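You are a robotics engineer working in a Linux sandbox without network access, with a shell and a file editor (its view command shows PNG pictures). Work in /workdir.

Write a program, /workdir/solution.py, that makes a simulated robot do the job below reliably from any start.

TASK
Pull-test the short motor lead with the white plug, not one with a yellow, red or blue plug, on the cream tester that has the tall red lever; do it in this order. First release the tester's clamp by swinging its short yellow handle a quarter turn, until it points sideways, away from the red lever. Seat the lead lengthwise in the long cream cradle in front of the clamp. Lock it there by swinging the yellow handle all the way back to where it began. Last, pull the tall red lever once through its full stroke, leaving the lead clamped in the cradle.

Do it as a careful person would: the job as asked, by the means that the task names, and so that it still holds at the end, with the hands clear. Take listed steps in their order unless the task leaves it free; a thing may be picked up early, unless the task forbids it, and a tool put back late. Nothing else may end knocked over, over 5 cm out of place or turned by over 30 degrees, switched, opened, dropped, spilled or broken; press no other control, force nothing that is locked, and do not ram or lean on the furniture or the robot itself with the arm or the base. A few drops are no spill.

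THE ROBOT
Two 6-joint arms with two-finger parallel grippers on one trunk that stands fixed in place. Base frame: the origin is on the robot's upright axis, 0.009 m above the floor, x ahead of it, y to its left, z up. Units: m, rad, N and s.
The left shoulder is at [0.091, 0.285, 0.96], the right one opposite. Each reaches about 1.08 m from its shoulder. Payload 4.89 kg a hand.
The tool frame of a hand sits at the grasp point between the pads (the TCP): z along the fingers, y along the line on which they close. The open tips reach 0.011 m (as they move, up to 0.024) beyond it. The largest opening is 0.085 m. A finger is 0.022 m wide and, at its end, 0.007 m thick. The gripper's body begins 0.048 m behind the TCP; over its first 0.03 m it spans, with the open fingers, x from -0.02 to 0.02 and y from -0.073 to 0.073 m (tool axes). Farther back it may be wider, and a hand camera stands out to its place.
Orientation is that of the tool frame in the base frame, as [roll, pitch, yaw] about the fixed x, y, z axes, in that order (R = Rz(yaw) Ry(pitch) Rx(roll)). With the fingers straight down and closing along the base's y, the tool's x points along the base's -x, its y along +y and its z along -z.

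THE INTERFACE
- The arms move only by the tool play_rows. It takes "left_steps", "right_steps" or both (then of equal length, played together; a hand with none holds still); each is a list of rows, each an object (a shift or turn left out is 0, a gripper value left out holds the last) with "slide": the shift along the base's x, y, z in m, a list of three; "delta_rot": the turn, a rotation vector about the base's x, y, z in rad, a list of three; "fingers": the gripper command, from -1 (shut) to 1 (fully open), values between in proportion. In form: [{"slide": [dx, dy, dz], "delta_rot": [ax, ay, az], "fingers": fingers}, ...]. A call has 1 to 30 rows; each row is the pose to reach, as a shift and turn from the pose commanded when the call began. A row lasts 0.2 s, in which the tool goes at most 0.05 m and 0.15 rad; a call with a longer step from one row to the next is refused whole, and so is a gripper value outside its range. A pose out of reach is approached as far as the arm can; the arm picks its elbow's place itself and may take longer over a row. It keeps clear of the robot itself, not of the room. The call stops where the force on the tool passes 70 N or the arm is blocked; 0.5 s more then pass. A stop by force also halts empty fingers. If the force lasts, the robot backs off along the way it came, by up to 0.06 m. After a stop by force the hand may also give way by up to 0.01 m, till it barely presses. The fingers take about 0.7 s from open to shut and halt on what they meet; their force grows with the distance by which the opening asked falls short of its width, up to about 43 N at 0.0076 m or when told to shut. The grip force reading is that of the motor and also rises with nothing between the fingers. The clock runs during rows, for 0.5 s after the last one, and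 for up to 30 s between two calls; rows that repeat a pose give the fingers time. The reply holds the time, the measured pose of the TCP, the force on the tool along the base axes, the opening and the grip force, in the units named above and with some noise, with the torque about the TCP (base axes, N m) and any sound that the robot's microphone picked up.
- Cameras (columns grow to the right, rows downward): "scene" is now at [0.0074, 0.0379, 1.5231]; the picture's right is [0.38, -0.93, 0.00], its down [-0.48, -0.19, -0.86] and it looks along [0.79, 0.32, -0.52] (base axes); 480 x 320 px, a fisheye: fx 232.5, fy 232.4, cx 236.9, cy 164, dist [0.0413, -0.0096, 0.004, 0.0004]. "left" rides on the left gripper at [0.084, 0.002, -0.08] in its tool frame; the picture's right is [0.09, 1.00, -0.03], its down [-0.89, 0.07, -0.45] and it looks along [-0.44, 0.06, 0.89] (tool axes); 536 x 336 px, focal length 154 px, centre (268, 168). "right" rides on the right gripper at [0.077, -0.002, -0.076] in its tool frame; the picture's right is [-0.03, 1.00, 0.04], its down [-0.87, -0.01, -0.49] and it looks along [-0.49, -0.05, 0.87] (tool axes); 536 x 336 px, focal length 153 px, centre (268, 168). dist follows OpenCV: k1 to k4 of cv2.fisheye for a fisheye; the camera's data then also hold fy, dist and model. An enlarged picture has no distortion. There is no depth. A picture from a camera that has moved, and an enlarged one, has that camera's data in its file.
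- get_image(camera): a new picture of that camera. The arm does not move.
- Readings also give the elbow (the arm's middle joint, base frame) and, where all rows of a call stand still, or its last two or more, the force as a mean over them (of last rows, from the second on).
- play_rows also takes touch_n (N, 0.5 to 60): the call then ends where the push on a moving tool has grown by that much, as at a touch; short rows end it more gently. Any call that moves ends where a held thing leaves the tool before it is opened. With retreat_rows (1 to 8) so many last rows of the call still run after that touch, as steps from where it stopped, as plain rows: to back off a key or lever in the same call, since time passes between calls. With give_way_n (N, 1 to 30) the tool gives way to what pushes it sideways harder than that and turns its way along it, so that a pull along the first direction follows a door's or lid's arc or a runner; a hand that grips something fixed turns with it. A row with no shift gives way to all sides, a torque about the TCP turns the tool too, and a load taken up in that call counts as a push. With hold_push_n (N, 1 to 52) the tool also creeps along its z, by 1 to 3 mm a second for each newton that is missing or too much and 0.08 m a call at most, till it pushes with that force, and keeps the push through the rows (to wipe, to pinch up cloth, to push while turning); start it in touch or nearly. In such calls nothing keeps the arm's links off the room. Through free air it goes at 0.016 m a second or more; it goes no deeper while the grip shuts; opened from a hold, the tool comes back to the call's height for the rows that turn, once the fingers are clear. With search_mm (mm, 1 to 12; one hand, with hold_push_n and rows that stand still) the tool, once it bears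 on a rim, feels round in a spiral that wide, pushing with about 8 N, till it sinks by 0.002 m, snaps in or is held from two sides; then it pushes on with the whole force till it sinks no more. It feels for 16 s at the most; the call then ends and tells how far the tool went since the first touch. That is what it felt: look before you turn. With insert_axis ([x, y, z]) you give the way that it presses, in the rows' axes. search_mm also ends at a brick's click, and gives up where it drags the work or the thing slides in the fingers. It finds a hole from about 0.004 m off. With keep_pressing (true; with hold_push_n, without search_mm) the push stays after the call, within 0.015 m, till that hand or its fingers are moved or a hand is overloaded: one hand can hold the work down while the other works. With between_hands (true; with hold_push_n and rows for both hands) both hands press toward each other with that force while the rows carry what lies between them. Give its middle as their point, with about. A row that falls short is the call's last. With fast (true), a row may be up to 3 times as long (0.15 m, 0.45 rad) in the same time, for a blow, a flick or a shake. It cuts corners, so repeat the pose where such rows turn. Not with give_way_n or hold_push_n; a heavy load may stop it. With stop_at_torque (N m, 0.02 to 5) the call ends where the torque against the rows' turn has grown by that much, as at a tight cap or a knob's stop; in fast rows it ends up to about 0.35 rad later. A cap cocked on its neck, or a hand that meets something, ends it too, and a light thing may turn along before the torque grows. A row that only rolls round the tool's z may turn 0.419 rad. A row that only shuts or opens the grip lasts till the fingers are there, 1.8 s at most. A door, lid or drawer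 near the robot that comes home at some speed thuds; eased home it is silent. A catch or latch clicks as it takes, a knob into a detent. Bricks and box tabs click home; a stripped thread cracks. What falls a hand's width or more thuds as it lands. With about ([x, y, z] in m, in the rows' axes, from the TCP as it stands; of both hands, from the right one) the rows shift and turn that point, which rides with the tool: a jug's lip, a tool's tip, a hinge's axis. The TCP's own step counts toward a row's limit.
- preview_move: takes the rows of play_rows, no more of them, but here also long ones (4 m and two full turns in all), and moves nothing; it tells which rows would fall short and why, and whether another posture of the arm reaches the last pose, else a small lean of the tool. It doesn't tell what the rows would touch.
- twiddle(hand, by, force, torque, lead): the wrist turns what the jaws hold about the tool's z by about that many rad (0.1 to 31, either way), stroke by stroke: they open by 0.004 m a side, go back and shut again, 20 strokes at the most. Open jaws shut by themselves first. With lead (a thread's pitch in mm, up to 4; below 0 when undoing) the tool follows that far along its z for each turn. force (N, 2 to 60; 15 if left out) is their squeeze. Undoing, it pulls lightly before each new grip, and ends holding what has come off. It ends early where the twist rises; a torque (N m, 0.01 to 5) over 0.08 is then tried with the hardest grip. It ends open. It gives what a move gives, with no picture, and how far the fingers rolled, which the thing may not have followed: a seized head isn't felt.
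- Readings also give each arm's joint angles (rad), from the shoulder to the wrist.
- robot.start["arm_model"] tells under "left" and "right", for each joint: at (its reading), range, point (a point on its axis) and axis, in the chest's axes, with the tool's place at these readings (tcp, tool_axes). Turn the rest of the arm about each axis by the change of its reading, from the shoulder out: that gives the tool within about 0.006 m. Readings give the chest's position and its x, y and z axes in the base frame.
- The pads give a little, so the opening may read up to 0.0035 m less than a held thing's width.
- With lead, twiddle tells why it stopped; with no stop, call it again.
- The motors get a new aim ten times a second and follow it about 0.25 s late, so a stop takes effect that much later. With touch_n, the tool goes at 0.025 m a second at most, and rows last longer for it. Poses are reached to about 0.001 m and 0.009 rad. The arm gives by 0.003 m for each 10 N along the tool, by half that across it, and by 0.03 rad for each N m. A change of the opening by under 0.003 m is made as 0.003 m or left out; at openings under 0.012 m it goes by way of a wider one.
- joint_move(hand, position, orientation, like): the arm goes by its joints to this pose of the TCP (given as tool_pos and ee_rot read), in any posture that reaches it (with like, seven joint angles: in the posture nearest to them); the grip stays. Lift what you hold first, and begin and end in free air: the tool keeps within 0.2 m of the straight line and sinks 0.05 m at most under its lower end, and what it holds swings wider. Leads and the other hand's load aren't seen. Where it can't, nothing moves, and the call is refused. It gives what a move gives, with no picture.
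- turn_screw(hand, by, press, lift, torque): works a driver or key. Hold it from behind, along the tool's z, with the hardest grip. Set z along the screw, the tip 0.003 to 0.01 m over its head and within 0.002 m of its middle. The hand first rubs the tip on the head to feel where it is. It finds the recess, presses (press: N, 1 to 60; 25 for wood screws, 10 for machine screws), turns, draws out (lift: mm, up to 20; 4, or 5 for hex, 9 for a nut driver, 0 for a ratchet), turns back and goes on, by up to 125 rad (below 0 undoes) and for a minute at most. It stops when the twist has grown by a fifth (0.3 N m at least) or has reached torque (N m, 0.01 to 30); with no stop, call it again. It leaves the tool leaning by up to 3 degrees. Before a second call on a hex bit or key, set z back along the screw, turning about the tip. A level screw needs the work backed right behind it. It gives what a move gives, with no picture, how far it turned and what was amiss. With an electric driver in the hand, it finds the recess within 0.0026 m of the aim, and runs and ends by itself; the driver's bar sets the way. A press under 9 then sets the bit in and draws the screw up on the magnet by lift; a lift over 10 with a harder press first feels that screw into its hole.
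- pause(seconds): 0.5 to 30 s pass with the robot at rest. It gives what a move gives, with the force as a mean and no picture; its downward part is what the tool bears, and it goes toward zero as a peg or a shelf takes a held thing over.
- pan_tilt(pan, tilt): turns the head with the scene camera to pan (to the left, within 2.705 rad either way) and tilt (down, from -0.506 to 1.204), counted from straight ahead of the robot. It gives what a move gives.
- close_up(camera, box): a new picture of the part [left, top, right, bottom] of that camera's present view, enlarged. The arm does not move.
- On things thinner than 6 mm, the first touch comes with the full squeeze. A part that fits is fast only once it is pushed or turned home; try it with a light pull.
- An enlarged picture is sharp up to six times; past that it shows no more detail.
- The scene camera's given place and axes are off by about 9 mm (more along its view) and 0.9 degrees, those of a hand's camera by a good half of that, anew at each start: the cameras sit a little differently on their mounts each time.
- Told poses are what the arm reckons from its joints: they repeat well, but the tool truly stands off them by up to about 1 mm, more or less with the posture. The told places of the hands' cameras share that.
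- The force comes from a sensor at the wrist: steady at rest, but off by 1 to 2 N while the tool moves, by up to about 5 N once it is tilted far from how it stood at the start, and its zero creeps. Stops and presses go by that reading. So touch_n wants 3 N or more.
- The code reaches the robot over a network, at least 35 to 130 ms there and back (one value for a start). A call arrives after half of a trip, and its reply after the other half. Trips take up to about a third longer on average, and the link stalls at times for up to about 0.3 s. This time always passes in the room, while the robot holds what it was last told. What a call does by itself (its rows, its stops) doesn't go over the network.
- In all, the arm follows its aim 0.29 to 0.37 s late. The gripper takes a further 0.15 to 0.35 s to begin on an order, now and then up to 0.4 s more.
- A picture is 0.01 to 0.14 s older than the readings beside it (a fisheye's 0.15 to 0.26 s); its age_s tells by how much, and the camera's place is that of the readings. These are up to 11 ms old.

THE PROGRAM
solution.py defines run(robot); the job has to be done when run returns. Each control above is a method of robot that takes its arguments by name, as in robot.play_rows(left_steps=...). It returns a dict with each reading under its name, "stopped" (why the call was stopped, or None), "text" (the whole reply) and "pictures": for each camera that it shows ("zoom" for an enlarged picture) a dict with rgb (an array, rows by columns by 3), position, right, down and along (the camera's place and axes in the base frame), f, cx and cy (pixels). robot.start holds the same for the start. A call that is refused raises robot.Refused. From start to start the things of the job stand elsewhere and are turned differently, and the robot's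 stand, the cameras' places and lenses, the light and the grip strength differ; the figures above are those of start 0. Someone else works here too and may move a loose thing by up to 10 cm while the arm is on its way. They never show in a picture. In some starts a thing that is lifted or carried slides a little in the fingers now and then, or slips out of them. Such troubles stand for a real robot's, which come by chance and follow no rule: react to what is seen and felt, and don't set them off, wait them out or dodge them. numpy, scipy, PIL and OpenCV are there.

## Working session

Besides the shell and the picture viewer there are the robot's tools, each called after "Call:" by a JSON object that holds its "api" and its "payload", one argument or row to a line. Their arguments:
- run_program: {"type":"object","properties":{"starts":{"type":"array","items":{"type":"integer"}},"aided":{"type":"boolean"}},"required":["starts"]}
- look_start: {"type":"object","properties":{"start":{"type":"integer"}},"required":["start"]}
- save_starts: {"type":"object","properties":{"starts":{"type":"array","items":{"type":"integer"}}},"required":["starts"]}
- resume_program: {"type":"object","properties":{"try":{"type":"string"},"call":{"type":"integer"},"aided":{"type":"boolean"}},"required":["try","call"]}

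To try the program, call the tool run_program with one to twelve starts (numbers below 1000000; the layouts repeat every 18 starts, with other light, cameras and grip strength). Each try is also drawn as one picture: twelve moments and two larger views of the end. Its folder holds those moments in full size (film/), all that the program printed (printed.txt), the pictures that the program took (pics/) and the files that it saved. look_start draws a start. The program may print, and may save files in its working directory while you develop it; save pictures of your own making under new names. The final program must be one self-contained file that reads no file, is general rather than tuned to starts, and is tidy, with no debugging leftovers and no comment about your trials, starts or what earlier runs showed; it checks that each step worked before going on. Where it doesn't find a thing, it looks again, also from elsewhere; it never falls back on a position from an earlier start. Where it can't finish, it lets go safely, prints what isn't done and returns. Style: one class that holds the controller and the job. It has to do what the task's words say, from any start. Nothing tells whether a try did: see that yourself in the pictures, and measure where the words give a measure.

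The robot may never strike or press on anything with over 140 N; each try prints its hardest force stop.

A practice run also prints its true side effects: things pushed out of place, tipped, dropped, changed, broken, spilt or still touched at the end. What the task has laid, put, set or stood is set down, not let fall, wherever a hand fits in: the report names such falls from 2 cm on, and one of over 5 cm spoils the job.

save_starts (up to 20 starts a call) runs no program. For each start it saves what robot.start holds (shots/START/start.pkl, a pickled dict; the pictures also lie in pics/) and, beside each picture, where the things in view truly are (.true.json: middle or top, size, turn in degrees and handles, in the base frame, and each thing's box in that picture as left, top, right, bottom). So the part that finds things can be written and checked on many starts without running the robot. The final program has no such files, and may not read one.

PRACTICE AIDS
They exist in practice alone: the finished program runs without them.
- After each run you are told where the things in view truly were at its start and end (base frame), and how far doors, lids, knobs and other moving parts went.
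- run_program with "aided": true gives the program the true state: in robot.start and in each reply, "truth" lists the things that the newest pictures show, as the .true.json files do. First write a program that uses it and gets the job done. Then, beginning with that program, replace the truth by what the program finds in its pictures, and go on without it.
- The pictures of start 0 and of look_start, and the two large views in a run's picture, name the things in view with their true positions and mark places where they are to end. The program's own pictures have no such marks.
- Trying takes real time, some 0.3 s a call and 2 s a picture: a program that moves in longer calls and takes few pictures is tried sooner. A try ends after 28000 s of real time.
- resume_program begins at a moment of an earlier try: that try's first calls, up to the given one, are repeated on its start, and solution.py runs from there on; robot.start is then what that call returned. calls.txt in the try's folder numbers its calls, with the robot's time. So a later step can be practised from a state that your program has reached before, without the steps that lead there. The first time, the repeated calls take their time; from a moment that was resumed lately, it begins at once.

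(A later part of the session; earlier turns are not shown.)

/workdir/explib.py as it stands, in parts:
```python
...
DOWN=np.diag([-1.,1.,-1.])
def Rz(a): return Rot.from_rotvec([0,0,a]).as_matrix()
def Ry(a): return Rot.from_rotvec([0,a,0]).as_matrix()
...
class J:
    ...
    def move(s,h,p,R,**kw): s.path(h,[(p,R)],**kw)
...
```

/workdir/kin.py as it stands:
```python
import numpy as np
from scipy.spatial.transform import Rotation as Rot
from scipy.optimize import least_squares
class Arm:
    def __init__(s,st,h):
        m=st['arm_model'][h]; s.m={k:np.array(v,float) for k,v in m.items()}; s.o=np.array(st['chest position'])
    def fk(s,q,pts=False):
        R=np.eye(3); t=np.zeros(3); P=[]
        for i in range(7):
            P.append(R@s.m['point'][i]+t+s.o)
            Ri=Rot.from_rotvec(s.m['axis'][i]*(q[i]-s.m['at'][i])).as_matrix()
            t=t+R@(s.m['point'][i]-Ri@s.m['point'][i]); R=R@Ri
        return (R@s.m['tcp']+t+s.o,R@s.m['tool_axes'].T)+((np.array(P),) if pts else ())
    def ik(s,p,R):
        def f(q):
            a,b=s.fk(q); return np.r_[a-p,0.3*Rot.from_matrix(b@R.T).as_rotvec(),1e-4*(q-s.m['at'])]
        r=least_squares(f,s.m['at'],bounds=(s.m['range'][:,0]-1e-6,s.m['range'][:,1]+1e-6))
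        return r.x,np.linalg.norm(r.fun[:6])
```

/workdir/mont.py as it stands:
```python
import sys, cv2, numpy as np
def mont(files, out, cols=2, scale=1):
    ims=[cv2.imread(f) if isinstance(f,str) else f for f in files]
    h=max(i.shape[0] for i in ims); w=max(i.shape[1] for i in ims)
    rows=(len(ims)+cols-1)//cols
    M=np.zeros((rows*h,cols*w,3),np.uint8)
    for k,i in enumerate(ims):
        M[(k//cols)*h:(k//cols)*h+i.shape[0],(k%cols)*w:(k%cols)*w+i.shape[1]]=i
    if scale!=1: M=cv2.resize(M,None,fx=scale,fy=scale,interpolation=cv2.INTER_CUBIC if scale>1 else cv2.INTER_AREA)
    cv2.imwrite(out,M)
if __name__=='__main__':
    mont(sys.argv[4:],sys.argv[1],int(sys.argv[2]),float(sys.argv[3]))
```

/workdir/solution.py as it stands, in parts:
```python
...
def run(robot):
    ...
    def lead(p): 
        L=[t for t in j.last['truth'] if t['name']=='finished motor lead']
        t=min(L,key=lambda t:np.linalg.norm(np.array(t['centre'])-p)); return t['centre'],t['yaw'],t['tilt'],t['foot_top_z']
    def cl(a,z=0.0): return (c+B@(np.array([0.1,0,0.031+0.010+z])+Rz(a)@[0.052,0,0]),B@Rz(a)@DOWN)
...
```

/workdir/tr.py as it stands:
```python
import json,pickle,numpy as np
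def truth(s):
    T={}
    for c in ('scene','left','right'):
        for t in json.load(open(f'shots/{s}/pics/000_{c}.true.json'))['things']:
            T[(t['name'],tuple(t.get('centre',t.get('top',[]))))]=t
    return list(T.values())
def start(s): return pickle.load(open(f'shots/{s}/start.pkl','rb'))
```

View /workdir/tmp/m.png

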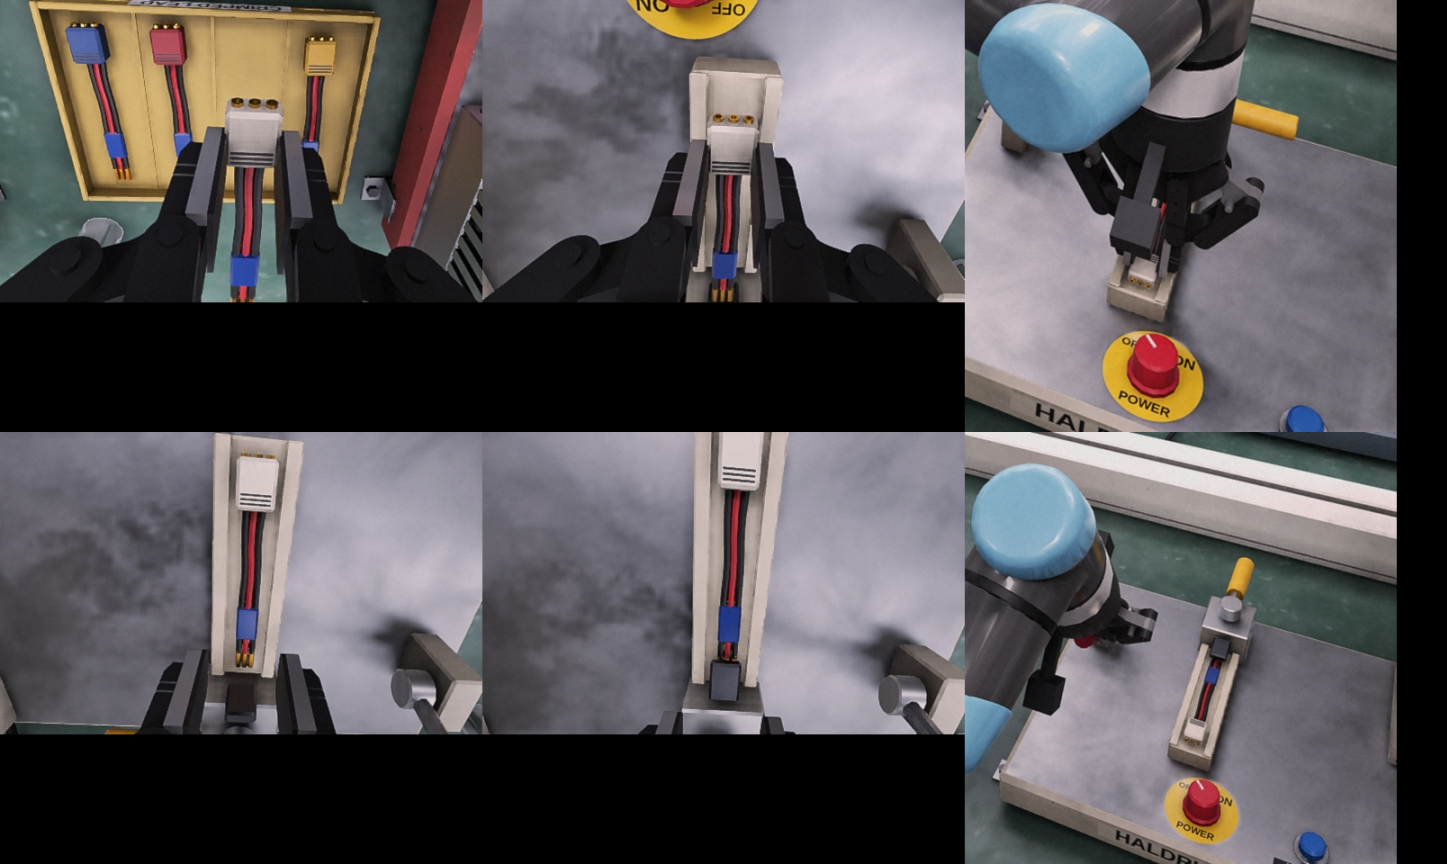

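```bash
cd /workdir && cp solution.py aided_v0.py && python3 - <<'E'
from tr import *
for c in ('left','right','scene'):
    P=[start(s)['pictures'][c] for s in range(36)]
    print(c,set(tuple(sorted(p)) for p in P),set(p['rgb'].shape for p in P),min(p['f'] for p in P),max(p['f'] for p in P))
from scipy.spatial.transform import Rotation as Rot
M=[]
for s in range(36):
    d=start(s)
    for h in ('left','right'):
        R=Rot.from_euler('xyz',d[h+'_ee_rot']).as_matrix(); p=d['pictures'][h]
        M.append(np.r_[(p['position']-d[h+'_tool_pos'])@R,p['along']@R,d[h+'_tool_pos'],R[:,0]])
np.set_printoptions(precision=3,suppress=True,linewidth=200)
print(np.min(M,0),np.max(M,0),sep='\n')
E
mkdir -p src && cat > src/a_head.py <<'E'
"""Pull-test the motor lead with the white plug.

Poses are 4 x 4 matrices in the base frame; lengths are in m, angles in rad.
Tester frame: origin in the middle of the cradle's floor, x towards the clamp, z up.
Lead frame: origin under the lead's middle, x from the plug to the ferrules, z up.
"""
import cv2
import numpy as np
from scipy.ndimage import map_coordinates
from scipy.optimize import least_squares
from scipy.spatial.transform import Rotation


def shift(x=0.0, y=0.0, z=0.0):
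    pose = np.eye(4)
    pose[:3, 3] = x, y, z
    return pose


def turn(x=0.0, y=0.0, z=0.0):
    pose = np.eye(4)
    pose[:3, :3] = Rotation.from_rotvec([x, y, z]).as_matrix()
    return pose


def to_pose(values):
    """Pose(s) from rows of x, y, z, roll, pitch, yaw."""
    values = np.asarray(values, float)
    pose = np.tile(np.eye(4), values.shape[:-1] + (1, 1))
    pose[..., :3, :3] = Rotation.from_euler("xyz", values[..., 3:]).as_matrix()
    pose[..., :3, 3] = values[..., :3]
    return pose


def to_values(pose):
    return np.r_[pose[:3, 3], Rotation.from_matrix(pose[:3, :3]).as_euler("xyz")]


def transform(pose, points):
    """Points (n, 3) of a frame, as seen from outside it; pose may be a stack of poses."""
    return np.asarray(points) @ np.swapaxes(pose[..., :3, :3], -1, -2) + pose[..., None, :3, 3]


def difference(start, goal):
    """Shift and rotation vector, in base axes, that lead from one pose to another."""
    return goal[:3, 3] - start[:3, 3], Rotation.from_matrix(goal[:3, :3] @ start[:3, :3].T).as_rotvec()
E
cat explib.py kin.py > solution.py; cat >> solution.py <<'E'
import pickle
def run(robot):
    j=J(robot)
    T={t['name']:t for t in robot.start['truth']}
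    c=np.array(T['pull tester cradle']['top']); B=Rz(np.radians(T['pull tester cradle']['yaw']+90))
    A={h:Arm(robot.start,h) for h in ('left','right')}
    out=[]
    mount={}
    for h in A:
        p,R=j.pose(h); q=robot.start['pictures'][h]
        mount[h]=(R.T@(q['position']-p),R.T@np.c_[q['right'],q['down'],q['along']],q)
    def go(h,p,R,**k):
        p=np.array(p,float)
        while True:
            q,e=A[h].ik(p,R)
            if e<1e-3 and q[3]>0.35: break
            d=A[h].m['point'][0][:2]-p[:2]; p[:2]+=0.01*d/np.linalg.norm(d)
        j.cmd[h]=j.pose(h); j.move(h,p,R,hold=2,**k)
        if np.linalg.norm(j.pose(h)[0]-p)>0.004: print('SHORT',h,p,j.last['text'])
    def snap(h,pts,tag):
        p,R=j.pose(h); m=mount[h]
        d=(np.array(pts)-(p+R@m[0]))@(R@m[1]); uv=d[:,:2]/np.maximum(d[:,2:],0.01)*m[2]['f']+[268,168]
        lo=np.clip(uv.min(0)-8,0,[500,300]); hi=np.clip(uv.max(0)+8,lo+30,[536,336])
        r=robot.close_up(camera=h,box=[int(x) for x in (*lo,*hi)])
        out.append(dict(tag=tag,cam=h,pic=r['pictures']['zoom'],truth=r['truth'],tool=(p,R)))
    K=c+np.array([[-0.14,-0.055,-0.02],[-0.14,0.01,-0.02],[-0.12,-0.13,-0.02],[0.18,0,0.03],[0.08,0.105,0.19]])@B.T
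    for h,o,sg in (('left','right',-1),('right','left',1)):
        go(o,[0.42,0.42*sg,1.27],DOWN)
        for p,R in (([0.02,0,0.27],np.eye(3)),([-0.02,0.02,0.27],Rz(1.4)),([-0.16,0,0.27],Ry(-0.4)),([-0.02,0.06,0.27],Rz(-1.4))):
            go(h,c+B@p,B@R@DOWN); snap(h,K,'survey')
        go(h,c+B@[-0.1,0,0.27],B@DOWN)
        go(h,c+B@[-0.1,0,0.1],B@DOWN)
        go(h,c+B@[-0.04,0,0.1],B@DOWN); snap(h,K[[0,1,3]],'near')
        go(h,c+B@[-0.1,0,0.1],B@DOWN)
        go(h,c+B@[-0.1,0,0.27],B@DOWN)
        if h=='left':
            s=c+B@[0.0,0.33,-0.06]
            go(h,s+[0,0,0.33],B@DOWN); snap(h,[s+[a,b,0] for a in (-0.2,0.2) for b in (-0.2,0.2)],'search')
            L=sorted([t for t in out[-1]['truth'] if t['name']=='finished motor lead'],key=lambda t:t['centre'][1])
            t=L[2] if len(L)==4 else L[-1]
            p=np.array(t['centre']); BL=Rz(np.radians(t['yaw']+90))
            box=[p+BL@[a,b,0] for a in (-0.07,0.07) for b in (-0.06,0.06)]
            for x,z in ((-0.04,0.17),(0.01,0.11),(-0.041,0.065)):
                go(h,p+BL@[x,0,z],BL@DOWN,w=0.03); snap(h,box,'lead')
            go(h,p+BL@[-0.08,0,0.33],BL@DOWN)
    pickle.dump(dict(out=out,start=robot.start),open('data.pkl','wb'))
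E
```

```text
left {('age_s', 'along', 'cx', 'cy', 'down', 'f', 'position', 'rgb', 'right')} {(336, 536, 3)} 144.5 182.0
right {('age_s', 'along', 'cx', 'cy', 'down', 'f', 'position', 'rgb', 'right')} {(336, 536, 3)} 144.8 183.2
scene {('age_s', 'along', 'cx', 'cy', 'dist', 'down', 'f', 'fy', 'model', 'position', 'rgb', 'right')} {(320, 480, 3)} 217.9 260.3
[ 0.073 -0.007 -0.081 -0.505 -0.07   0.862  0.385 -0.461  1.117 -1.    -0.004 -0.003]
[ 0.085  0.006 -0.073 -0.35   0.073  0.936  0.615  0.454  1.23  -1.     0.004  0.002]
```

Call:
{"api": "run_program", "payload": {
  "starts": [1,2,7,11,14,17],
  "aided": true
}}

```text
start 1: the program ran to its end; ended at 66 s after 39 calls; force stops 0; side effects: none; picture: runs/008_start1/film.png
truly, at the start (base frame, m): pull tester clamp middle [0.733, -0.183, 0.878], turned to 90.0 degrees (shut 0.0, open 90.0); finished motor lead middle [0.614, 0.125, 0.791], turned -89.0 degrees; pull tester cradle top [0.597, -0.185, 0.847], turned -89.0 degrees; pull tester lever middle [0.666, -0.079, 0.958], turned to -0.0 degrees (shut 0.0, open 60.0); pull tester zero button middle [0.491, -0.304, 0.834], slid to -0.0 (shut 0.0, open 0.004); pull tester power switch middle [0.49, -0.209, 0.841], turned to 0.0 degrees (shut 0.0, open 90.0); crimped motor lead middle [0.41, 0.031, 0.791], turned -82.0 degrees; crimped motor lead middle [0.403, 0.076, 0.791], turned -84.0 degrees; sleeved lead tray middle [0.401, 0.099, 0.789], turned -84.0 degrees; finished motor lead middle [0.608, 0.036, 0.791], turned -88.0 degrees; finished motor lead middle [0.607, 0.083, 0.791], turned -88.0 degrees; crimped motor lead middle [0.395, 0.166, 0.791], turned -85.0 degrees; crimped lead tray middle [0.609, 0.106, 0.789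], turned -90.0 degrees; finished motor lead middle [0.611, 0.172, 0.791], turned -88.0 degrees; pull tester jaw middle [0.658, -0.184, 0.854], turned to 92.0 degrees (shut 0.0, open 94.0); iced tea bottle cap middle [0.83, 0.053, 0.981], turned -101.0 degrees
truly, at the end (base frame, m): pull tester clamp middle [0.733, -0.183, 0.878], turned to 90.0 degrees (shut 0.0, open 90.0); finished motor lead middle [0.614, 0.125, 0.791], turned -89.0 degrees; pull tester cradle top [0.597, -0.185, 0.847], turned -89.0 degrees; pull tester lever middle [0.666, -0.079, 0.958], turned to -0.0 degrees (shut 0.0, open 60.0); pull tester power switch middle [0.49, -0.209, 0.841], turned to 0.0 degrees (shut 0.0, open 90.0); pull tester zero button middle [0.491, -0.304, 0.834], slid to -0.0 (shut 0.0, open 0.004); pull tester jaw middle [0.658, -0.184, 0.854], turned to 92.0 degrees (shut 0.0, open 94.0); sleeve heater fan middle [0.611, 0.575, 1.078], turned to 0.0 degrees (shut 0.0, open 360.0); sleeve heater nozzle middle [0.639, 0.575, 1.032], slid to 0.0 (shut 0.0, open 0.08); crimped motor lead middle [0.41, 0.031, 0.791], turned -82.0 degrees; finished motor lead middle [0.608, 0.036, 0.791], turned -88.0 degrees; iced tea bottle cap middle [0.83, 0.053, 0.981], turned -101.0 degrees; sleeve heater heat dial middle [0.482, 0.426, 0.841], turned to 0.0 degrees (shut 0.0, open 100.0); crimped motor lead middle [0.403, 0.076, 0.791], turned -84.0 degrees; finished motor lead middle [0.607, 0.083, 0.791], turned -88.0 degrees; sleeve heater power switch middle [0.481, 0.521, 0.841], turned to 0.0 degrees (shut 0.0, open 90.0)
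truly, parts that move: pull tester clamp turns from 0 (shut) to 90 (open) degrees: 90 at the start, 90 to 90 on the way, 90 at the end; pull tester lever turns from 0 (shut) to 60 (open) degrees: -0 at the start, -0 to -0 on the way, -0 at the end; pull tester zero button slides from 0 (shut) to 4 (open) mm: -0 at the start, -0 to -0 on the way, -0 at the end; pull tester power switch turns from 0 (shut) to 90 (open) degrees: 0 at the start, 0 to 0 on the way, 0 at the end; pull tester jaw turns from 0 (shut) to 94 (open) degrees: 92 at the start, 92 to 92 on the way, 92 at the end; sleeve heater heat dial turns from 0 (shut) to 100 (open) degrees: 0 at the start, 0 to 0 on the way, 0 at the end; sleeve heater fan turns from 0 (shut) to 360 (open) degrees: 0 at the start, 0 to 0 on the way, 0 at the end; sleeve heater nozzle slides from 0 (shut) to 80 (open) mm: 0 at the start, 0 to 0 on the way, 0 at the end

start 2: the program ran to its end; ended at 65 s after 39 calls; force stops 0; side effects: none; picture: runs/008_start2/film.png
truly, at the start (base frame, m): pull tester clamp middle [0.699, -0.088, 0.879], turned to 90.0 degrees (shut 0.0, open 90.0); finished motor lead middle [0.571, 0.191, 0.792], turned -84.0 degrees; pull tester cradle top [0.564, -0.088, 0.848], turned -90.0 degrees; pull tester lever middle [0.634, 0.017, 0.959], turned to -0.0 degrees (shut 0.0, open 60.0); pull tester zero button middle [0.456, -0.205, 0.835], slid to -0.0 (shut 0.0, open 0.004); finished motor lead middle [0.569, 0.154, 0.792], turned -86.0 degrees; pull tester power switch middle [0.456, -0.11, 0.842], turned to 0.0 degrees (shut 0.0, open 90.0); finished motor lead middle [0.572, 0.108, 0.792], turned -86.0 degrees; crimped lead tray middle [0.571, 0.177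, 0.79], turned -88.0 degrees; finished motor lead middle [0.57, 0.243, 0.792], turned -86.0 degrees; pull tester jaw middle [0.625, -0.088, 0.855], turned to 92.0 degrees (shut 0.0, open 94.0); flux cleaner jug middle [0.782, 0.286, 0.919], turned -115.0 degrees; sleeved lead tray middle [0.372, 0.18, 0.79], turned -95.0 degrees; crimped motor lead middle [0.369, 0.157, 0.792], turned -95.0 degrees; crimped motor lead middle [0.379, 0.247, 0.792], turned -96.0 degrees; crimped motor lead middle [0.367, 0.111, 0.792], turned -93.0 degrees
truly, at the end (base frame, m): pull tester clamp middle [0.699, -0.088, 0.879], turned to 90.0 degrees (shut 0.0, open 90.0); finished motor lead middle [0.571, 0.191, 0.792], turned -84.0 degrees; pull tester cradle top [0.564, -0.088, 0.848], turned -90.0 degrees; pull tester lever middle [0.634, 0.017, 0.959], turned to -0.0 degrees (shut 0.0, open 60.0); pull tester power switch middle [0.456, -0.11, 0.842], turned to 0.0 degrees (shut 0.0, open 90.0); pull tester zero button middle [0.456, -0.205, 0.835], slid to -0.0 (shut 0.0, open 0.004); pull tester jaw middle [0.625, -0.088, 0.855], turned to 92.0 degrees (shut 0.0, open 94.0); finished motor lead middle [0.572, 0.108, 0.792], turned -86.0 degrees; sleeve heater nozzle middle [0.615, 0.672, 1.033], slid to 0.0 (shut 0.0, open 0.08); crimped motor lead middle [0.367, 0.111, 0.792], turned -93.0 degrees; finished motor lead middle [0.569, 0.154, 0.792], turned -86.0 degrees; crimped motor lead middle [0.369, 0.157, 0.792], turned -95.0 degrees; sleeved lead tray middle [0.372, 0.18, 0.79], turned -95.0 degrees; crimped lead tray middle [0.571, 0.177, 0.79], turned -88.0 degrees; sleeve heater heat dial middle [0.456, 0.525, 0.842], turned to 0.0 degrees (shut 0.0, open 100.0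)
truly, parts that move: pull tester clamp turns from 0 (shut) to 90 (open) degrees: 90 at the start, 90 to 90 on the way, 90 at the end; pull tester lever turns from 0 (shut) to 60 (open) degrees: -0 at the start, -0 to -0 on the way, -0 at the end; pull tester zero button slides from 0 (shut) to 4 (open) mm: -0 at the start, -0 to -0 on the way, -0 at the end; pull tester power switch turns from 0 (shut) to 90 (open) degrees: 0 at the start, 0 to 0 on the way, 0 at the end; pull tester jaw turns from 0 (shut) to 94 (open) degrees: 92 at the start, 92 to 92 on the way, 92 at the end; sleeve heater heat dial turns from 0 (shut) to 100 (open) degrees: 0 at the start, 0 to 0 on the way, 0 at the end; sleeve heater nozzle slides from 0 (shut) to 80 (open) mm: 0 at the start, 0 to 0 on the way, 0 at the end

start 7: the program ran to its end; ended at 68 s after 39 calls; force stops 0; side effects: none; picture: runs/008_start7/film.png
truly, at the start (base frame, m): pull tester clamp middle [0.849, -0.219, 0.879], turned to 90.0 degrees (shut 0.0, open 90.0); finished motor lead middle [0.815, 0.128, 0.792], turned -79.0 degrees; pull tester cradle top [0.714, -0.229, 0.848], turned -86.0 degrees; pull tester lever middle [0.775, -0.119, 0.959], turned to -0.0 degrees (shut 0.0, open 60.0); shaft tube middle [0.633, -0.43, 0.879], turned 55.0 degrees; pull tester zero button middle [0.615, -0.354, 0.835], slid to -0.0 (shut 0.0, open 0.004); shim tube middle [0.713, -0.358, 0.879], turned -45.0 degrees; pull tester power switch middle [0.608, -0.26, 0.842], turned to 0.0 degrees (shut 0.0, open 90.0); crimped motor lead middle [0.601, 0.074, 0.792], turned -89.0 degrees; crimped motor lead middle [0.604, 0.028, 0.792], turned -86.0 degrees; sleeved lead tray middle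 [0.601, 0.097, 0.79], turned -88.0 degrees; crimped motor lead middle [0.6, 0.164, 0.792], turned -89.0 degrees; pull tester jaw middle [0.775, -0.224, 0.856], turned to 92.0 degrees (shut 0.0, open 94.0); sleeve heater heat dial middle [0.559, 0.373, 0.842], turned to 0.0 degrees (shut 0.0, open 100.0)
truly, at the end (base frame, m): pull tester clamp middle [0.849, -0.219, 0.879], turned to 90.0 degrees (shut 0.0, open 90.0); finished motor lead middle [0.815, 0.128, 0.792], turned -79.0 degrees; pull tester cradle top [0.714, -0.229, 0.848], turned -86.0 degrees; pull tester lever middle [0.775, -0.119, 0.959], turned to -0.0 degrees (shut 0.0, open 60.0); pull tester power switch middle [0.608, -0.26, 0.842], turned to 0.0 degrees (shut 0.0, open 90.0); shim tube middle [0.713, -0.358, 0.879], turned -45.0 degrees; pull tester zero button middle [0.615, -0.354, 0.835], slid to -0.0 (shut 0.0, open 0.004); shaft tube middle [0.633, -0.43, 0.879], turned 55.0 degrees; pull tester jaw middle [0.775, -0.224, 0.856], turned to 92.0 degrees (shut 0.0, open 94.0); sleeve heater fan middle [0.679, 0.53, 1.079], turned to 0.0 degrees (shut 0.0, open 360.0); sleeve heater nozzle middle [0.706, 0.533, 1.033], slid to 0.0 (shut 0.0, open 0.08); crimped motor lead middle [0.604, 0.028, 0.792], turned -86.0 degrees
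truly, parts that move: pull tester clamp turns from 0 (shut) to 90 (open) degrees: 90 at the start, 90 to 90 on the way, 90 at the end; pull tester lever turns from 0 (shut) to 60 (open) degrees: -0 at the start, -0 to -0 on the way, -0 at the end; pull tester zero button slides from 0 (shut) to 4 (open) mm: -0 at the start, -0 to -0 on the way, -0 at the end; pull tester power switch turns from 0 (shut) to 90 (open) degrees: 0 at the start, 0 to 0 on the way, 0 at the end; pull tester jaw turns from 0 (shut) to 94 (open) degrees: 92 at the start, 92 to 92 on the way, 92 at the end; sleeve heater heat dial turns from 0 (shut) to 100 (open) degrees: 0 at the start, 0 to 0 on the way, 0 at the end; sleeve heater fan turns from 0 (shut) to 360 (open) degrees: 0 at the start, 0 to 0 on the way, 0 at the end; sleeve heater nozzle slides from 0 (shut) to 80 (open) mm: 0 at the start, 0 to 0 on the way, 0 at the end

start 11: the program ran to its end; ended at 64 s after 39 calls; force stops 0; side effects: none; picture: runs/008_start11/film.png
truly, at the start (base frame, m): pull tester clamp middle [0.723, 0.014, 0.871], turned to 90.0 degrees (shut 0.0, open 90.0); finished motor lead middle [0.526, 0.336, 0.784], turned -77.0 degrees; pull tester cradle top [0.589, -0.002, 0.84], turned -84.0 degrees; pull tester lever middle [0.647, 0.111, 0.951], turned to -0.0 degrees (shut 0.0, open 60.0); pull tester zero button middle [0.495, -0.13, 0.827], slid to -0.0 (shut 0.0, open 0.004); pull tester power switch middle [0.484, -0.036, 0.834], turned to 0.0 degrees (shut 0.0, open 90.0); pull tester jaw middle [0.65, 0.005, 0.847], turned to 92.0 degrees (shut 0.0, open 94.0); finished motor lead middle [0.544, 0.256, 0.784], turned -79.0 degrees; finished motor lead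 middle [0.535, 0.302, 0.784], turned -78.0 degrees; crimped lead tray middle [0.533, 0.325, 0.782], turned -81.0 degrees; finished motor lead middle [0.523, 0.39, 0.784], turned -79.0 degrees
truly, at the end (base frame, m): pull tester clamp middle [0.723, 0.014, 0.871], turned to 90.0 degrees (shut 0.0, open 90.0); finished motor lead middle [0.526, 0.336, 0.784], turned -77.0 degrees; pull tester cradle top [0.589, -0.002, 0.84], turned -84.0 degrees; pull tester lever middle [0.647, 0.111, 0.951], turned to -0.0 degrees (shut 0.0, open 60.0); pull tester power switch middle [0.484, -0.036, 0.834], turned to 0.0 degrees (shut 0.0, open 90.0); pull tester zero button middle [0.495, -0.13, 0.827], slid to -0.0 (shut 0.0, open 0.004); pull tester jaw middle [0.65, 0.005, 0.847], turned to 92.0 degrees (shut 0.0, open 94.0); finished motor lead middle [0.544, 0.256, 0.784], turned -79.0 degrees; sleeve heater nozzle middle [0.554, 0.759, 1.025], slid to 0.0 (shut 0.0, open 0.08); crimped motor lead middle [0.323, 0.22, 0.784], turned -83.0 degrees
truly, parts that move: pull tester clamp turns from 0 (shut) to 90 (open) degrees: 90 at the start, 90 to 90 on the way, 90 at the end; pull tester lever turns from 0 (shut) to 60 (open) degrees: -0 at the start, -0 to -0 on the way, -0 at the end; pull tester zero button slides from 0 (shut) to 4 (open) mm: -0 at the start, -0 to -0 on the way, -0 at the end; pull tester power switch turns from 0 (shut) to 90 (open) degrees: 0 at the start, 0 to 0 on the way, 0 at the end; pull tester jaw turns from 0 (shut) to 94 (open) degrees: 92 at the start, 92 to 92 on the way, 92 at the end; sleeve heater heat dial turns from 0 (shut) to 100 (open) degrees: 0 at the start, 0 to 0 on the way, 0 at the end; sleeve heater nozzle slides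 from 0 (shut) to 80 (open) mm: 0 at the start, 0 to 0 on the way, 0 at the end; sleeve heater power switch turns from 0 (shut) to 90 (open) degrees: 0 at the start, 0 to 0 on the way, 0 at the end

start 14: the program ran to its end; ended at 63 s after 39 calls; force stops 0; side effects: none; picture: runs/008_start14/film.png
truly, at the start (base frame, m): pull tester clamp middle [0.685, -0.304, 0.885], turned to 90.0 degrees (shut 0.0, open 90.0); finished motor lead middle [0.692, 0.032, 0.798], turned -81.0 degrees; pull tester cradle top [0.55, -0.307, 0.854], turned -89.0 degrees; pull tester lever middle [0.617, -0.2, 0.965], turned to -0.0 degrees (shut 0.0, open 60.0); bearing tube middle [0.497, -0.498, 0.885], turned -74.0 degrees; pull tester zero button middle [0.445, -0.427, 0.841], slid to -0.0 (shut 0.0, open 0.004); crimped motor lead middle [0.479, 0.081, 0.798], turned -87.0 degrees; pull tester power switch middle [0.443, -0.332, 0.848], turned to 0.0 degrees (shut 0.0, open 90.0); crimped motor lead middle [0.484, -0.009, 0.798], turned -86.0 degrees; sleeved lead tray middle [0.483, 0.015, 0.796], turned -86.0 degrees; pull tester jaw middle [0.611, -0.305, 0.861], turned to 92.0 degrees (shut 0.0, open 94.0); crimped motor lead middle [0.488, -0.055, 0.798], turned -84.0 degrees; sleeve heater heat dial middle [0.428, 0.303, 0.848], turned to 0.0 degrees (shut 0.0, open 100.0); sleeve heater fan middle [0.555, 0.453, 1.085], turned to 0.0 degrees (shut 0.0, open 360.0); finished motor lead middle [0.685, 0.082, 0.798], turned -86.0 degrees; finished motor lead middle [0.685, -0.007, 0.798], turned -86.0 degrees
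truly, at the end (base frame, m): pull tester clamp middle [0.685, -0.304, 0.885], turned to 90.0 degrees (shut 0.0, open 90.0); finished motor lead middle [0.692, 0.032, 0.798], turned -81.0 degrees; pull tester cradle top [0.55, -0.307, 0.854], turned -89.0 degrees; pull tester lever middle [0.617, -0.2, 0.965], turned to -0.0 degrees (shut 0.0, open 60.0); sleeve heater fan middle [0.555, 0.453, 1.085], turned to 0.0 degrees (shut 0.0, open 360.0); pull tester power switch middle [0.443, -0.332, 0.848], turned to 0.0 degrees (shut 0.0, open 90.0); sleeve heater nozzle middle [0.583, 0.454, 1.039], slid to 0.0 (shut 0.0, open 0.08); pull tester zero button middle [0.445, -0.427, 0.841], slid to -0.0 (shut 0.0, open 0.004); pull tester jaw middle [0.611, -0.305, 0.861], turned to 92.0 degrees (shut 0.0, open 94.0); bearing tube middle [0.497, -0.498, 0.885], turned -74.0 degrees; crimped motor lead middle [0.488, -0.055, 0.798], turned -84.0 degrees; sleeve heater power switch middle [0.425, 0.398, 0.848], turned to 0.0 degrees (shut 0.0, open 90.0); sleeve heater heat dial middle [0.428, 0.303, 0.848], turned to 0.0 degrees (shut 0.0, open 100.0); crimped motor lead middle [0.484, -0.009, 0.798], turned -86.0 degrees
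truly, parts that move: pull tester clamp turns from 0 (shut) to 90 (open) degrees: 90 at the start, 90 to 90 on the way, 90 at the end; pull tester lever turns from 0 (shut) to 60 (open) degrees: -0 at the start, -0 to -0 on the way, -0 at the end; pull tester zero button slides from 0 (shut) to 4 (open) mm: -0 at the start, -0 to -0 on the way, -0 at the end; pull tester power switch turns from 0 (shut) to 90 (open) degrees: 0 at the start, 0 to 0 on the way, 0 at the end; pull tester jaw turns from 0 (shut) to 94 (open) degrees: 92 at the start, 92 to 92 on the way, 92 at the end; sleeve heater heat dial turns from 0 (shut) to 100 (open) degrees: 0 at the start, 0 to 0 on the way, 0 at the end; sleeve heater fan turns from 0 (shut) to 360 (open) degrees: 0 at the start, 0 to 0 on the way, 0 at the end; sleeve heater nozzle slides from 0 (shut) to 80 (open) mm: 0 at the start, 0 to 0 on the way, 0 at the end

start 17: the program ran to its end; ended at 66 s after 39 calls; force stops 0; side effects: none; picture: runs/008_start17/film.png
truly, at the start (base frame, m): pull tester clamp middle [0.844, -0.115, 0.884], turned to 90.0 degrees (shut 0.0, open 90.0); finished motor lead middle [0.79, 0.246, 0.798], turned -81.0 degrees; pull tester cradle top [0.709, -0.128, 0.853], turned -85.0 degrees; pull tester lever middle [0.769, -0.017, 0.964], turned to -0.0 degrees (shut 0.0, open 60.0); shaft tube middle [0.68, -0.32, 0.884], turned 71.0 degrees; pull tester zero button middle [0.613, -0.255, 0.841], slid to -0.0 (shut 0.0, open 0.004); pull tester power switch middle [0.604, -0.16, 0.847], turned to 0.0 degrees (shut 0.0, open 90.0); crimped motor lead middle [0.586, 0.155, 0.798], turned -86.0 degrees
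truly, at the end (base frame, m): pull tester clamp middle [0.844, -0.115, 0.884], turned to 90.0 degrees (shut 0.0, open 90.0); finished motor lead middle [0.79, 0.246, 0.798], turned -81.0 degrees; pull tester cradle top [0.709, -0.128, 0.853], turned -85.0 degrees; pull tester lever middle [0.769, -0.017, 0.964], turned to -0.0 degrees (shut 0.0, open 60.0); pull tester power switch middle [0.604, -0.16, 0.847], turned to 0.0 degrees (shut 0.0, open 90.0); pull tester zero button middle [0.613, -0.255, 0.841], slid to -0.0 (shut 0.0, open 0.004); pull tester jaw middle [0.77, -0.122, 0.861], turned to 92.0 degrees (shut 0.0, open 94.0); shaft tube middle [0.68, -0.32, 0.884], turned 71.0 degrees; sleeve heater fan middle [0.66, 0.631, 1.084], turned to 0.0 degrees (shut 0.0, open 360.0); crimped motor lead middle [0.591, 0.109, 0.798], turned -83.0 degrees; sleeve heater nozzle middle [0.688, 0.634, 1.038], slid to 0.0 (shut 0.0, open 0.08); crimped motor lead middle [0.586, 0.155, 0.798], turned -86.0 degrees; sleeve heater heat dial middle [0.544, 0.472, 0.847], turned to 0.0 degrees (shut 0.0, open 100.0)
truly, parts that move: pull tester clamp turns from 0 (shut) to 90 (open) degrees: 90 at the start, 90 to 90 on the way, 90 at the end; pull tester lever turns from 0 (shut) to 60 (open) degrees: -0 at the start, -0 to -0 on the way, -0 at the end; pull tester zero button slides from 0 (shut) to 4 (open) mm: -0 at the start, -0 to -0 on the way, -0 at the end; pull tester power switch turns from 0 (shut) to 90 (open) degrees: 0 at the start, 0 to 0 on the way, 0 at the end; pull tester jaw turns from 0 (shut) to 94 (open) degrees: 92 at the start, 92 to 92 on the way, 92 at the end; sleeve heater heat dial turns from 0 (shut) to 100 (open) degrees: 0 at the start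, 0 to 0 on the way, 0 at the end; sleeve heater fan turns from 0 (shut) to 360 (open) degrees: 0 at the start, 0 to 0 on the way, 0 at the end; sleeve heater nozzle slides from 0 (shut) to 80 (open) mm: 0 at the start, 0 to 0 on the way, 0 at the end
```

```bash
cd /workdir; ls runs/008_start1; python3 - <<'E'
import pickle,cv2
from mont import mont
ims=[]
for s,idx in ((7,(0,1,2,3,4)),(2,(5,6,8,10,13)),(17,(5,6,8,9,11))):
    d=pickle.load(open(f'runs/008_start{s}/data.pkl','rb'))['out']
    for i in idx: ims.append(d[i]['pic']['rgb'][...,::-1].copy()); print(s,i,round(d[i]['pic']['f']),end='; ')
mont(ims,'tmp/m.png',5,0.68)
E
```

```text
calls.txt
data.pkl
film
film.png
pics
printed.txt
solution.py
7 0 294; 7 1 306; 7 2 316; 7 3 507; 7 4 238; 2 5 279; 2 6 553; 2 8 410; 2 10 250; 2 13 219; 17 5 281; 17 6 581; 17 8 439; 17 9 307; 17 11 331; 
```

View /workdir/tmp/m.png

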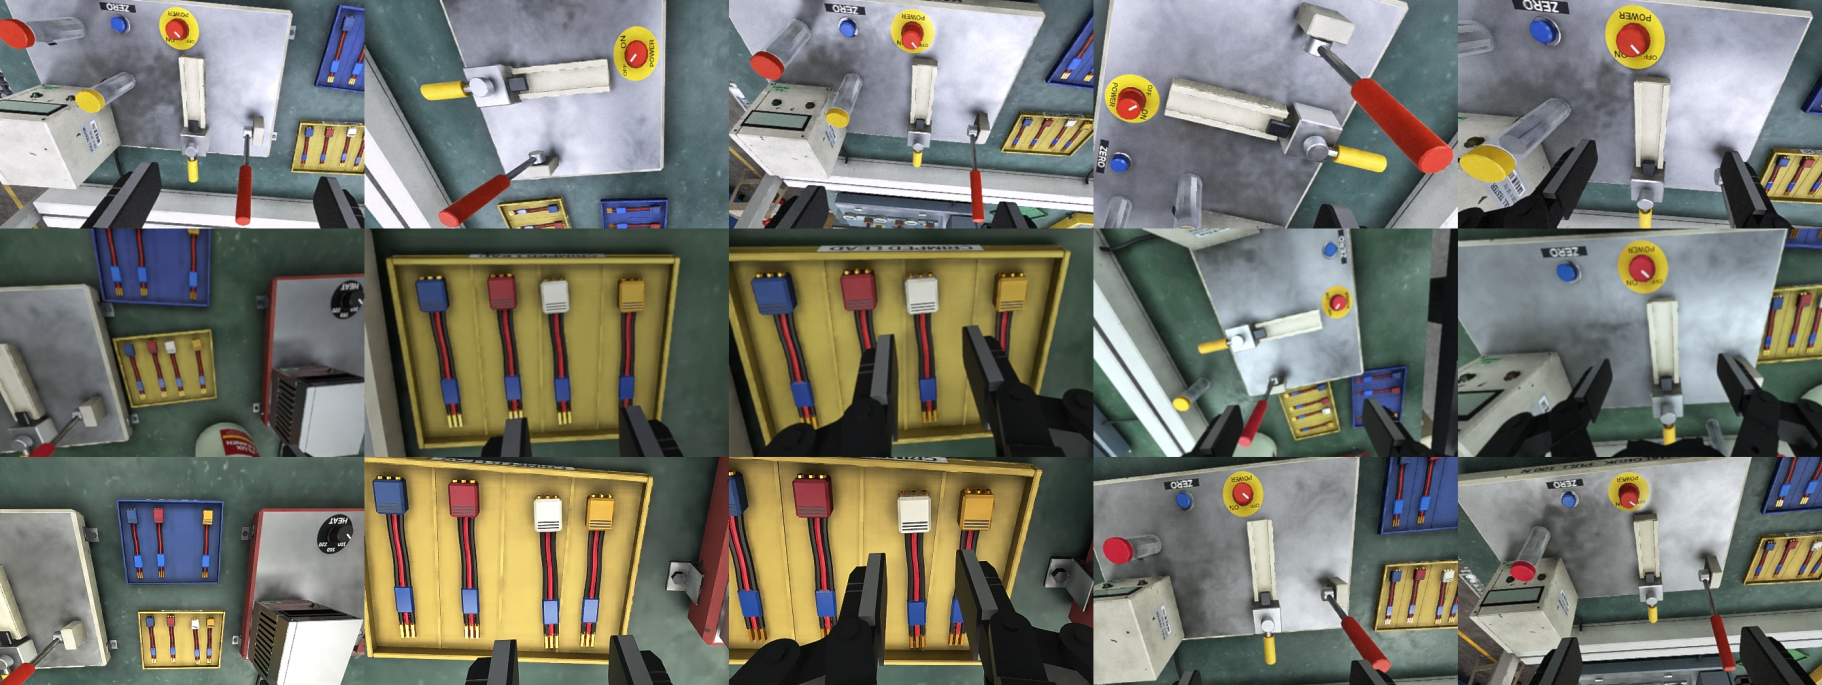

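```bash
cd /workdir && cat > src/b_vision.py <<'E'


def ramp(value, low, high):
    return np.clip((value - low) / (high - low), 0.0, 1.0)


def make_view(camera, picture):
    """A picture with its camera's told pose, colour classes (0 to 1) and colour contrasts."""
    red, green, blue = cv2.split(cv2.GaussianBlur(np.asarray(picture["rgb"], np.float32), (0, 0), 0.7))
    most = np.maximum(np.maximum(red, green), blue) + 15
    least = np.minimum(np.minimum(red, green), blue) + 15
    light = most / np.percentile(most, 90)
    pose = shift(*picture["position"])
    pose[:3, :3] = np.column_stack([picture["right"], picture["down"], picture["along"]])
    classes = {
        "red": ramp((red - green) / most, 0.15, 0.5) * ramp((green - blue) / most, 0.3, 0.15),
        "yellow": ramp((np.minimum(red, green) - blue) / most, 0.18, 0.35),
        "blue": ramp((blue - red) / most, 0.15, 0.35) * ramp((blue - green) / most, 0.06, 0.18),
        "black": ramp(light, 0.75, 0.4),
        "white": ramp(least / most, 0.55, 0.78) * ramp(light, 0.45, 0.8),
    }
    contrasts = {"red": (red - green) / most, "yellow": ((red + green) / 2 - blue) / most,
                 "blue": (blue - red) / most}
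    return dict(picture, camera=camera, pose=pose, classes=classes, contrasts=contrasts)


def project(view, pose, points):
    """Pixels of base points in a view whose camera stands at pose."""
    local = (points - pose[:3, 3]) @ pose[:3, :3]
    flat = local[..., :2] / np.maximum(local[..., 2:], 1e-4)
    if view.get("model") == "fisheye":
        radius = np.linalg.norm(flat, axis=-1, keepdims=True) + 1e-9
        angle = np.arctan(radius)
        flat = flat / radius * angle * np.polyval([*view["dist"][::-1], 1.0], angle ** 2)
    return flat * [view["f"], view.get("fy", view["f"])] + [view["cx"], view["cy"]]


def rays(view, pose, pixels):
    """Base directions in which the pixels of a view look."""
    flat = (np.asarray(pixels, float) - [view["cx"], view["cy"]]) / [view["f"], view.get("fy", view["f"])]
    if view.get("model") == "fisheye":
        flat = cv2.fisheye.undistortPoints(flat[None], np.eye(3), np.asarray(view["dist"], float))[0]
    return np.column_stack([flat, np.ones(len(flat))]) @ pose[:3, :3].T


def sample(image, pixels, outside=0.0):
    return map_coordinates(image, [pixels[..., 1], pixels[..., 0]], order=1, cval=outside)


def find_edges(view, pose, corners, colour, reach):
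    """Follow the outline of a convex part and find, within reach of it, where its colour ends.

    Gives points on the outline, its normals there in the picture, and the pixels of the edges found.
    """
    pixels = project(view, pose, corners)
    hull = cv2.convexHull(pixels.astype(np.float32), returnPoints=False).ravel()
    hull = np.r_[hull, hull[0]]
    sides = np.diff(pixels[hull], axis=0)
    lengths = np.linalg.norm(sides, axis=1) + 1e-9
    marks = np.r_[0.0, np.cumsum(lengths)]
    along = (np.arange(40) + 0.5) / 40 * marks[-1]
    side = np.searchsorted(marks, along) - 1
    share = ((along - marks[side]) / lengths[side])[:, None]
    points = corners[hull[side]] * (1 - share) + corners[hull[side + 1]] * share
    normals = sides[side, ::-1] * [1, -1] / lengths[side, None]
    expected = project(view, pose, points)

    span = max(2.0, reach * view["f"] / np.linalg.norm(corners.mean(axis=0) - pose[:3, 3]))
    steps = np.arange(-span - 1.5, span + 1.6, 0.25)
    profiles = sample(view["contrasts"][colour], expected[:, None] + steps[:, None] * normals[:, None], np.nan)
    drops = np.nan_to_num(profiles[:, :-12] - profiles[:, 12:])
    best = drops.argmax(axis=1)
    found = (drops.max(axis=1) > 0.05) & (best > 0) & (best < drops.shape[1] - 1)
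    edges = expected + steps[best + 6, None] * normals
    return points[found], normals[found], edges[found]


def grid(xs, ys, zs):
    return np.stack(np.meshgrid(xs, ys, zs, indexing="ij"), axis=-1).reshape(-1, 3).astype(float)


def rings(radius, *heights, count=24):
    """Points on circles round the z axis."""
    angles = np.arange(count) * 2 * np.pi / count
    return np.array([[radius * np.cos(a), radius * np.sin(a), z] for z in heights for a in angles])
E
cat src/a_head.py src/b_vision.py > vis.py
cat > fitdims.py <<'E'
from vis import *
import pickle,time
np.set_printoptions(precision=4,suppress=True,linewidth=200)
names='dx dy dr bx by br bz0 cl0 cl1 cw h0 h1 hr l0 l1 lr la kr kz'.split()
D0=np.array([-0.108,-0.0226,0.031,-0.108,-0.1175,0.009,-0.017,-0.066,0.066,0.018,0.024,0.074,0.0095,0.09,0.17,0.0095,0.1,0.012,0.007])
def parts(D):
    d=dict(zip(names,D))
    return [('yellow',rings(d['dr'],-0.0197)+[d['dx'],d['dy'],0]),
     ('blue',rings(d['br'],d['bz0'],-0.0077)+[d['bx'],d['by'],0]),
     ('yellow',grid([d['cl0'],d['cl1']],[-d['cw'],d['cw']],[-0.02,0.003])),
     ('yellow',transform(shift(0.1,0,0.0311)@turn(y=np.pi/2),rings(d['hr'],d['h0'],d['h1']))),
     ('red',transform(shift(0.06,0.105,0.0151)@turn(y=d['la']),rings(d['lr'],d['l0'],d['l1'])))]
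sets=[]
for s in (1,2,7,11,14,17):
    d=pickle.load(open(f'runs/008_start{s}/data.pkl','rb'))
    t=[t for t in d['start']['truth'] if 'cradle' in t['name']][0]
    tv=np.r_[t['top'],np.radians(t['yaw']+90)]
    for h in ('left','right'):
        sets.append(dict(s=s,h=h,tv=tv,x=np.r_[tv,np.zeros(6)],views=[make_view(h,o['pic']) for o in d['out'] if o['cam']==h and o['tag'] in('survey','near')]))
def TP(x): return shift(*x[:3])@turn(z=x[3])
def fit(S,D,reaches):
    for reach in reaches:
        x=S['x']; E=[]
        for v in S['views']:
            e=[find_edges(v,v['pose']@to_pose(x[4:]),transform(TP(x),P),c,reach) for c,P in parts(D)]
            p,n,q=[np.concatenate(a) for a in zip(*e)]
            E.append((v,transform(np.linalg.inv(TP(x)),p),n,q,np.concatenate([[k]*len(a[0]) for k,a in enumerate(e)])))
        def res(x):
            return np.concatenate([((project(v,v['pose']@to_pose(x[4:]),transform(TP(x),p))-q)*n).sum(1) for v,p,n,q,k in E]+[x[4:]/[.005,.005,.005,.01,.01,.01]])
        r=least_squares(res,x,loss='cauchy',f_scale=max(0.5,reach*200),x_scale=0.01); S['x']=r.x; S['E']=E; S['r']=r.fun
def hulldist(pix,q):
    H=cv2.convexHull(pix.astype(np.float32),returnPoints=False).ravel(); A=pix[H]; B=np.roll(A,-1,0); d=B-A; n=d[:,::-1]*[1,-1]/np.linalg.norm(d,axis=1,keepdims=True)
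    return ((q[:,None]-A[None])*n[None]).sum(2).max(1)
if __name__=='__main__':
  D=D0.copy()
  for it in range(6):
    for S in sets: fit(S,D,(0.012,0.008,0.006) if it==0 else (0.006,) if it<3 else (0.002,))
    def res(D):
        P=parts(D); o=[]
        for S in sets:
            x=S['x']
            for v,p,n,q,k in S['E']:
                for i,(c,pts) in enumerate(P):
                    if (k==i).any(): o.append(hulldist(project(v,v['pose']@to_pose(x[4:]),transform(TP(x),pts)),q[k==i]))
        return np.concatenate(o+[(D-D0)*100])
    fixed=[names.index(n) for n in 'dx dy bx by kr kz'.split()]; free=[i for i in range(len(D)) if i not in fixed]
    def full(y): E=D0.copy(); E[free]=y; return E
    D=full(least_squares(lambda y:res(full(y)),D[free],loss='cauchy',f_scale=2 if it<2 else 0.7,x_scale=0.01,max_nfev=8).x)
    print({n:round(float(v),4) for n,v in zip(names,D)})
  for S in sets:
    fit(S,D,(0.002,))
    print(S['s'],S['h'],'err mm/deg',((S['x'][:4]-S['tv'])*[1000,1000,1000,57.3]).round(1),'cam',(S['x'][4:]*[1e3,1e3,1e3,57.3,57.3,57.3]).round(1),len(S['r']),np.median(np.abs(S['r'])).round(2))
  pickle.dump({(S['s'],S['h']):S['x'] for S in sets},open('cal.pkl','wb'))
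E
time python3 fitdims.py | tail -15
```

```text
{'dx': -0.108, 'dy': -0.0226, 'dr': 0.0327, 'bx': -0.108, 'by': -0.1175, 'br': 0.0102, 'bz0': -0.0189, 'cl0': -0.0682, 'cl1': 0.0674, 'cw': 0.0204, 'h0': 0.0277, 'h1': 0.0766, 'hr': 0.0104, 'l0': 0.09, 'l1': 0.1724, 'lr': 0.0092, 'la': 0.0962, 'kr': 0.012, 'kz': 0.007}
{'dx': -0.108, 'dy': -0.0226, 'dr': 0.0327, 'bx': -0.108, 'by': -0.1175, 'br': 0.0102, 'bz0': -0.0188, 'cl0': -0.0682, 'cl1': 0.0675, 'cw': 0.0204, 'h0': 0.0282, 'h1': 0.0767, 'hr': 0.0104, 'l0': 0.0902, 'l1': 0.1726, 'lr': 0.0092, 'la': 0.0965, 'kr': 0.012, 'kz': 0.007}
{'dx': -0.108, 'dy': -0.0226, 'dr': 0.0327, 'bx': -0.108, 'by': -0.1175, 'br': 0.0102, 'bz0': -0.0187, 'cl0': -0.0682, 'cl1': 0.0676, 'cw': 0.0204, 'h0': 0.0285, 'h1': 0.0769, 'hr': 0.0104, 'l0': 0.0904, 'l1': 0.1728, 'lr': 0.0092, 'la': 0.0967, 'kr': 0.012, 'kz': 0.007}
1 left err mm/deg [ 0.7  0.6  0.5 -0.3] cam [ 4.4  1.3 -2.4  0.1  0.4  0.1] 898 0.29
1 right err mm/deg [ 0.7 -0.1  0.5 -0.4] cam [ 5.5 -2.4 -6.6 -0.  -0.3  0.3] 899 0.49
2 left err mm/deg [ 0.3 -0.4 -0.3  0.1] cam [-2.4 -0.3 -7.5  0.8  0.4 -0.3] 906 0.45
2 right err mm/deg [-0.3  1.3 -0.5  0.1] cam [ 2.5  0.1 -6.7 -0.2 -0.3 -0.5] 908 0.39
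7 left err mm/deg [-0.8 -0.2  0.7  0.2] cam [ 3.8 -3.2  9.  -0.3  0.2 -0.6] 861 0.35
7 right err mm/deg [0.4 0.5 1.4 0.3] cam [ 4.   2.1 -0.8 -0.4  0.1  0.1] 919 0.4
11 left err mm/deg [ 0.5  0.4 -0.4  0.4] cam [ 2.3  4.9  5.   0.  -0.2 -0.4] 919 0.34
11 right err mm/deg [ 0.3  0.8 -0.4  0.5] cam [-1.1 -0.6 -8.1 -0.4 -0.   0.4] 921 0.47
14 left err mm/deg [0.3 0.1 0.8 0.2] cam [-0.2  0.5  1.  -0.1 -0.1  0.1] 913 0.46
14 right err mm/deg [ 0.2  0.1 -0.7  0.5] cam [ 4.3 -3.6  6.3 -0.1  0.  -0. ] 900 0.47
17 left err mm/deg [ 0.2 -1.1 -1.5  0.5] cam [-1.3  1.3 -2.3  0.1  0.3 -0.1] 884 0.34
17 right err mm/deg [ 0.6 -0.1  0.9  0.7] cam [-0.8  3.9 -3.6  0.1 -0.5 -0.4] 916 0.37
real	0m19.037s
user	0m25.261s
sys	0m0.509s
```

```bash
cd /workdir && python3 - <<'E'
from fitdims import *
from mont import mont
cal=pickle.load(open('cal.pkl','rb'))
D=np.array([-0.108,-0.0226,0.0325,-0.108,-0.1175,0.010,-0.0187,-0.068,0.068,0.020,0.0285,0.077,0.010,0.0905,0.173,0.0093,0.097,0,0])
ims=[]
for S in (sets[3],sets[10]):
    S['x']=cal[S['s'],S['h']]; fit(S,D,(0.003,))
    for v,p,n,q,k in (S['E'][1],S['E'][4]):
        im=v['rgb'][...,::-1].copy()
        for a in project(v,v['pose']@to_pose(S['x'][4:]),transform(TP(S['x']),p)): cv2.circle(im,tuple((a*8).astype(int)),5,(255,0,255),-1,cv2.LINE_AA,3)
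        ims.append(im)
mont(ims,'tmp/a.png',4,0.8)
ims=[]
for s in (1,7,17,11):
    d=pickle.load(open(f'runs/008_start{s}/data.pkl','rb'))['out']; o=d[7]
    t=[t for t in o['truth'] if t['name']=='finished motor lead'][0]
    v=make_view('left',o['pic']); P=v['pose']@to_pose(cal[s,'left'][4:])
    L=shift(*t['centre'][:2],t['foot_top_z'][0])@turn(z=np.radians(t['yaw']+90))
    G=grid(np.arange(-0.07,0.07,1/6000),np.arange(0.014,-0.014,-1/6000),[0.003]); G[G[:,0]<-0.033,2]=0.0105
    px=project(v,P,transform(L,G)).reshape(840,-1,2) if len(G)%840==0 else project(v,P,transform(L,G)).reshape(841,-1,2)
    px=px.transpose(1,0,2).astype(np.float32)
    im=cv2.remap(v['rgb'][...,::-1].copy(),px[...,0].copy(),px[...,1].copy(),cv2.INTER_CUBIC)
    for x in range(0,841,60): cv2.line(im,(x,0),(x,22),(0,0,0),1); cv2.putText(im,str(x//6-70),(x+2,12),0,0.4,(0,0,0))
    im[84,::4]=(0,255,0)
    ims.append(im)
mont(ims,'tmp/b.png',2,1)
mont(['tmp/a.png','tmp/b.png'],'tmp/m.png',1,1)
E
```

```text
(no output)
```

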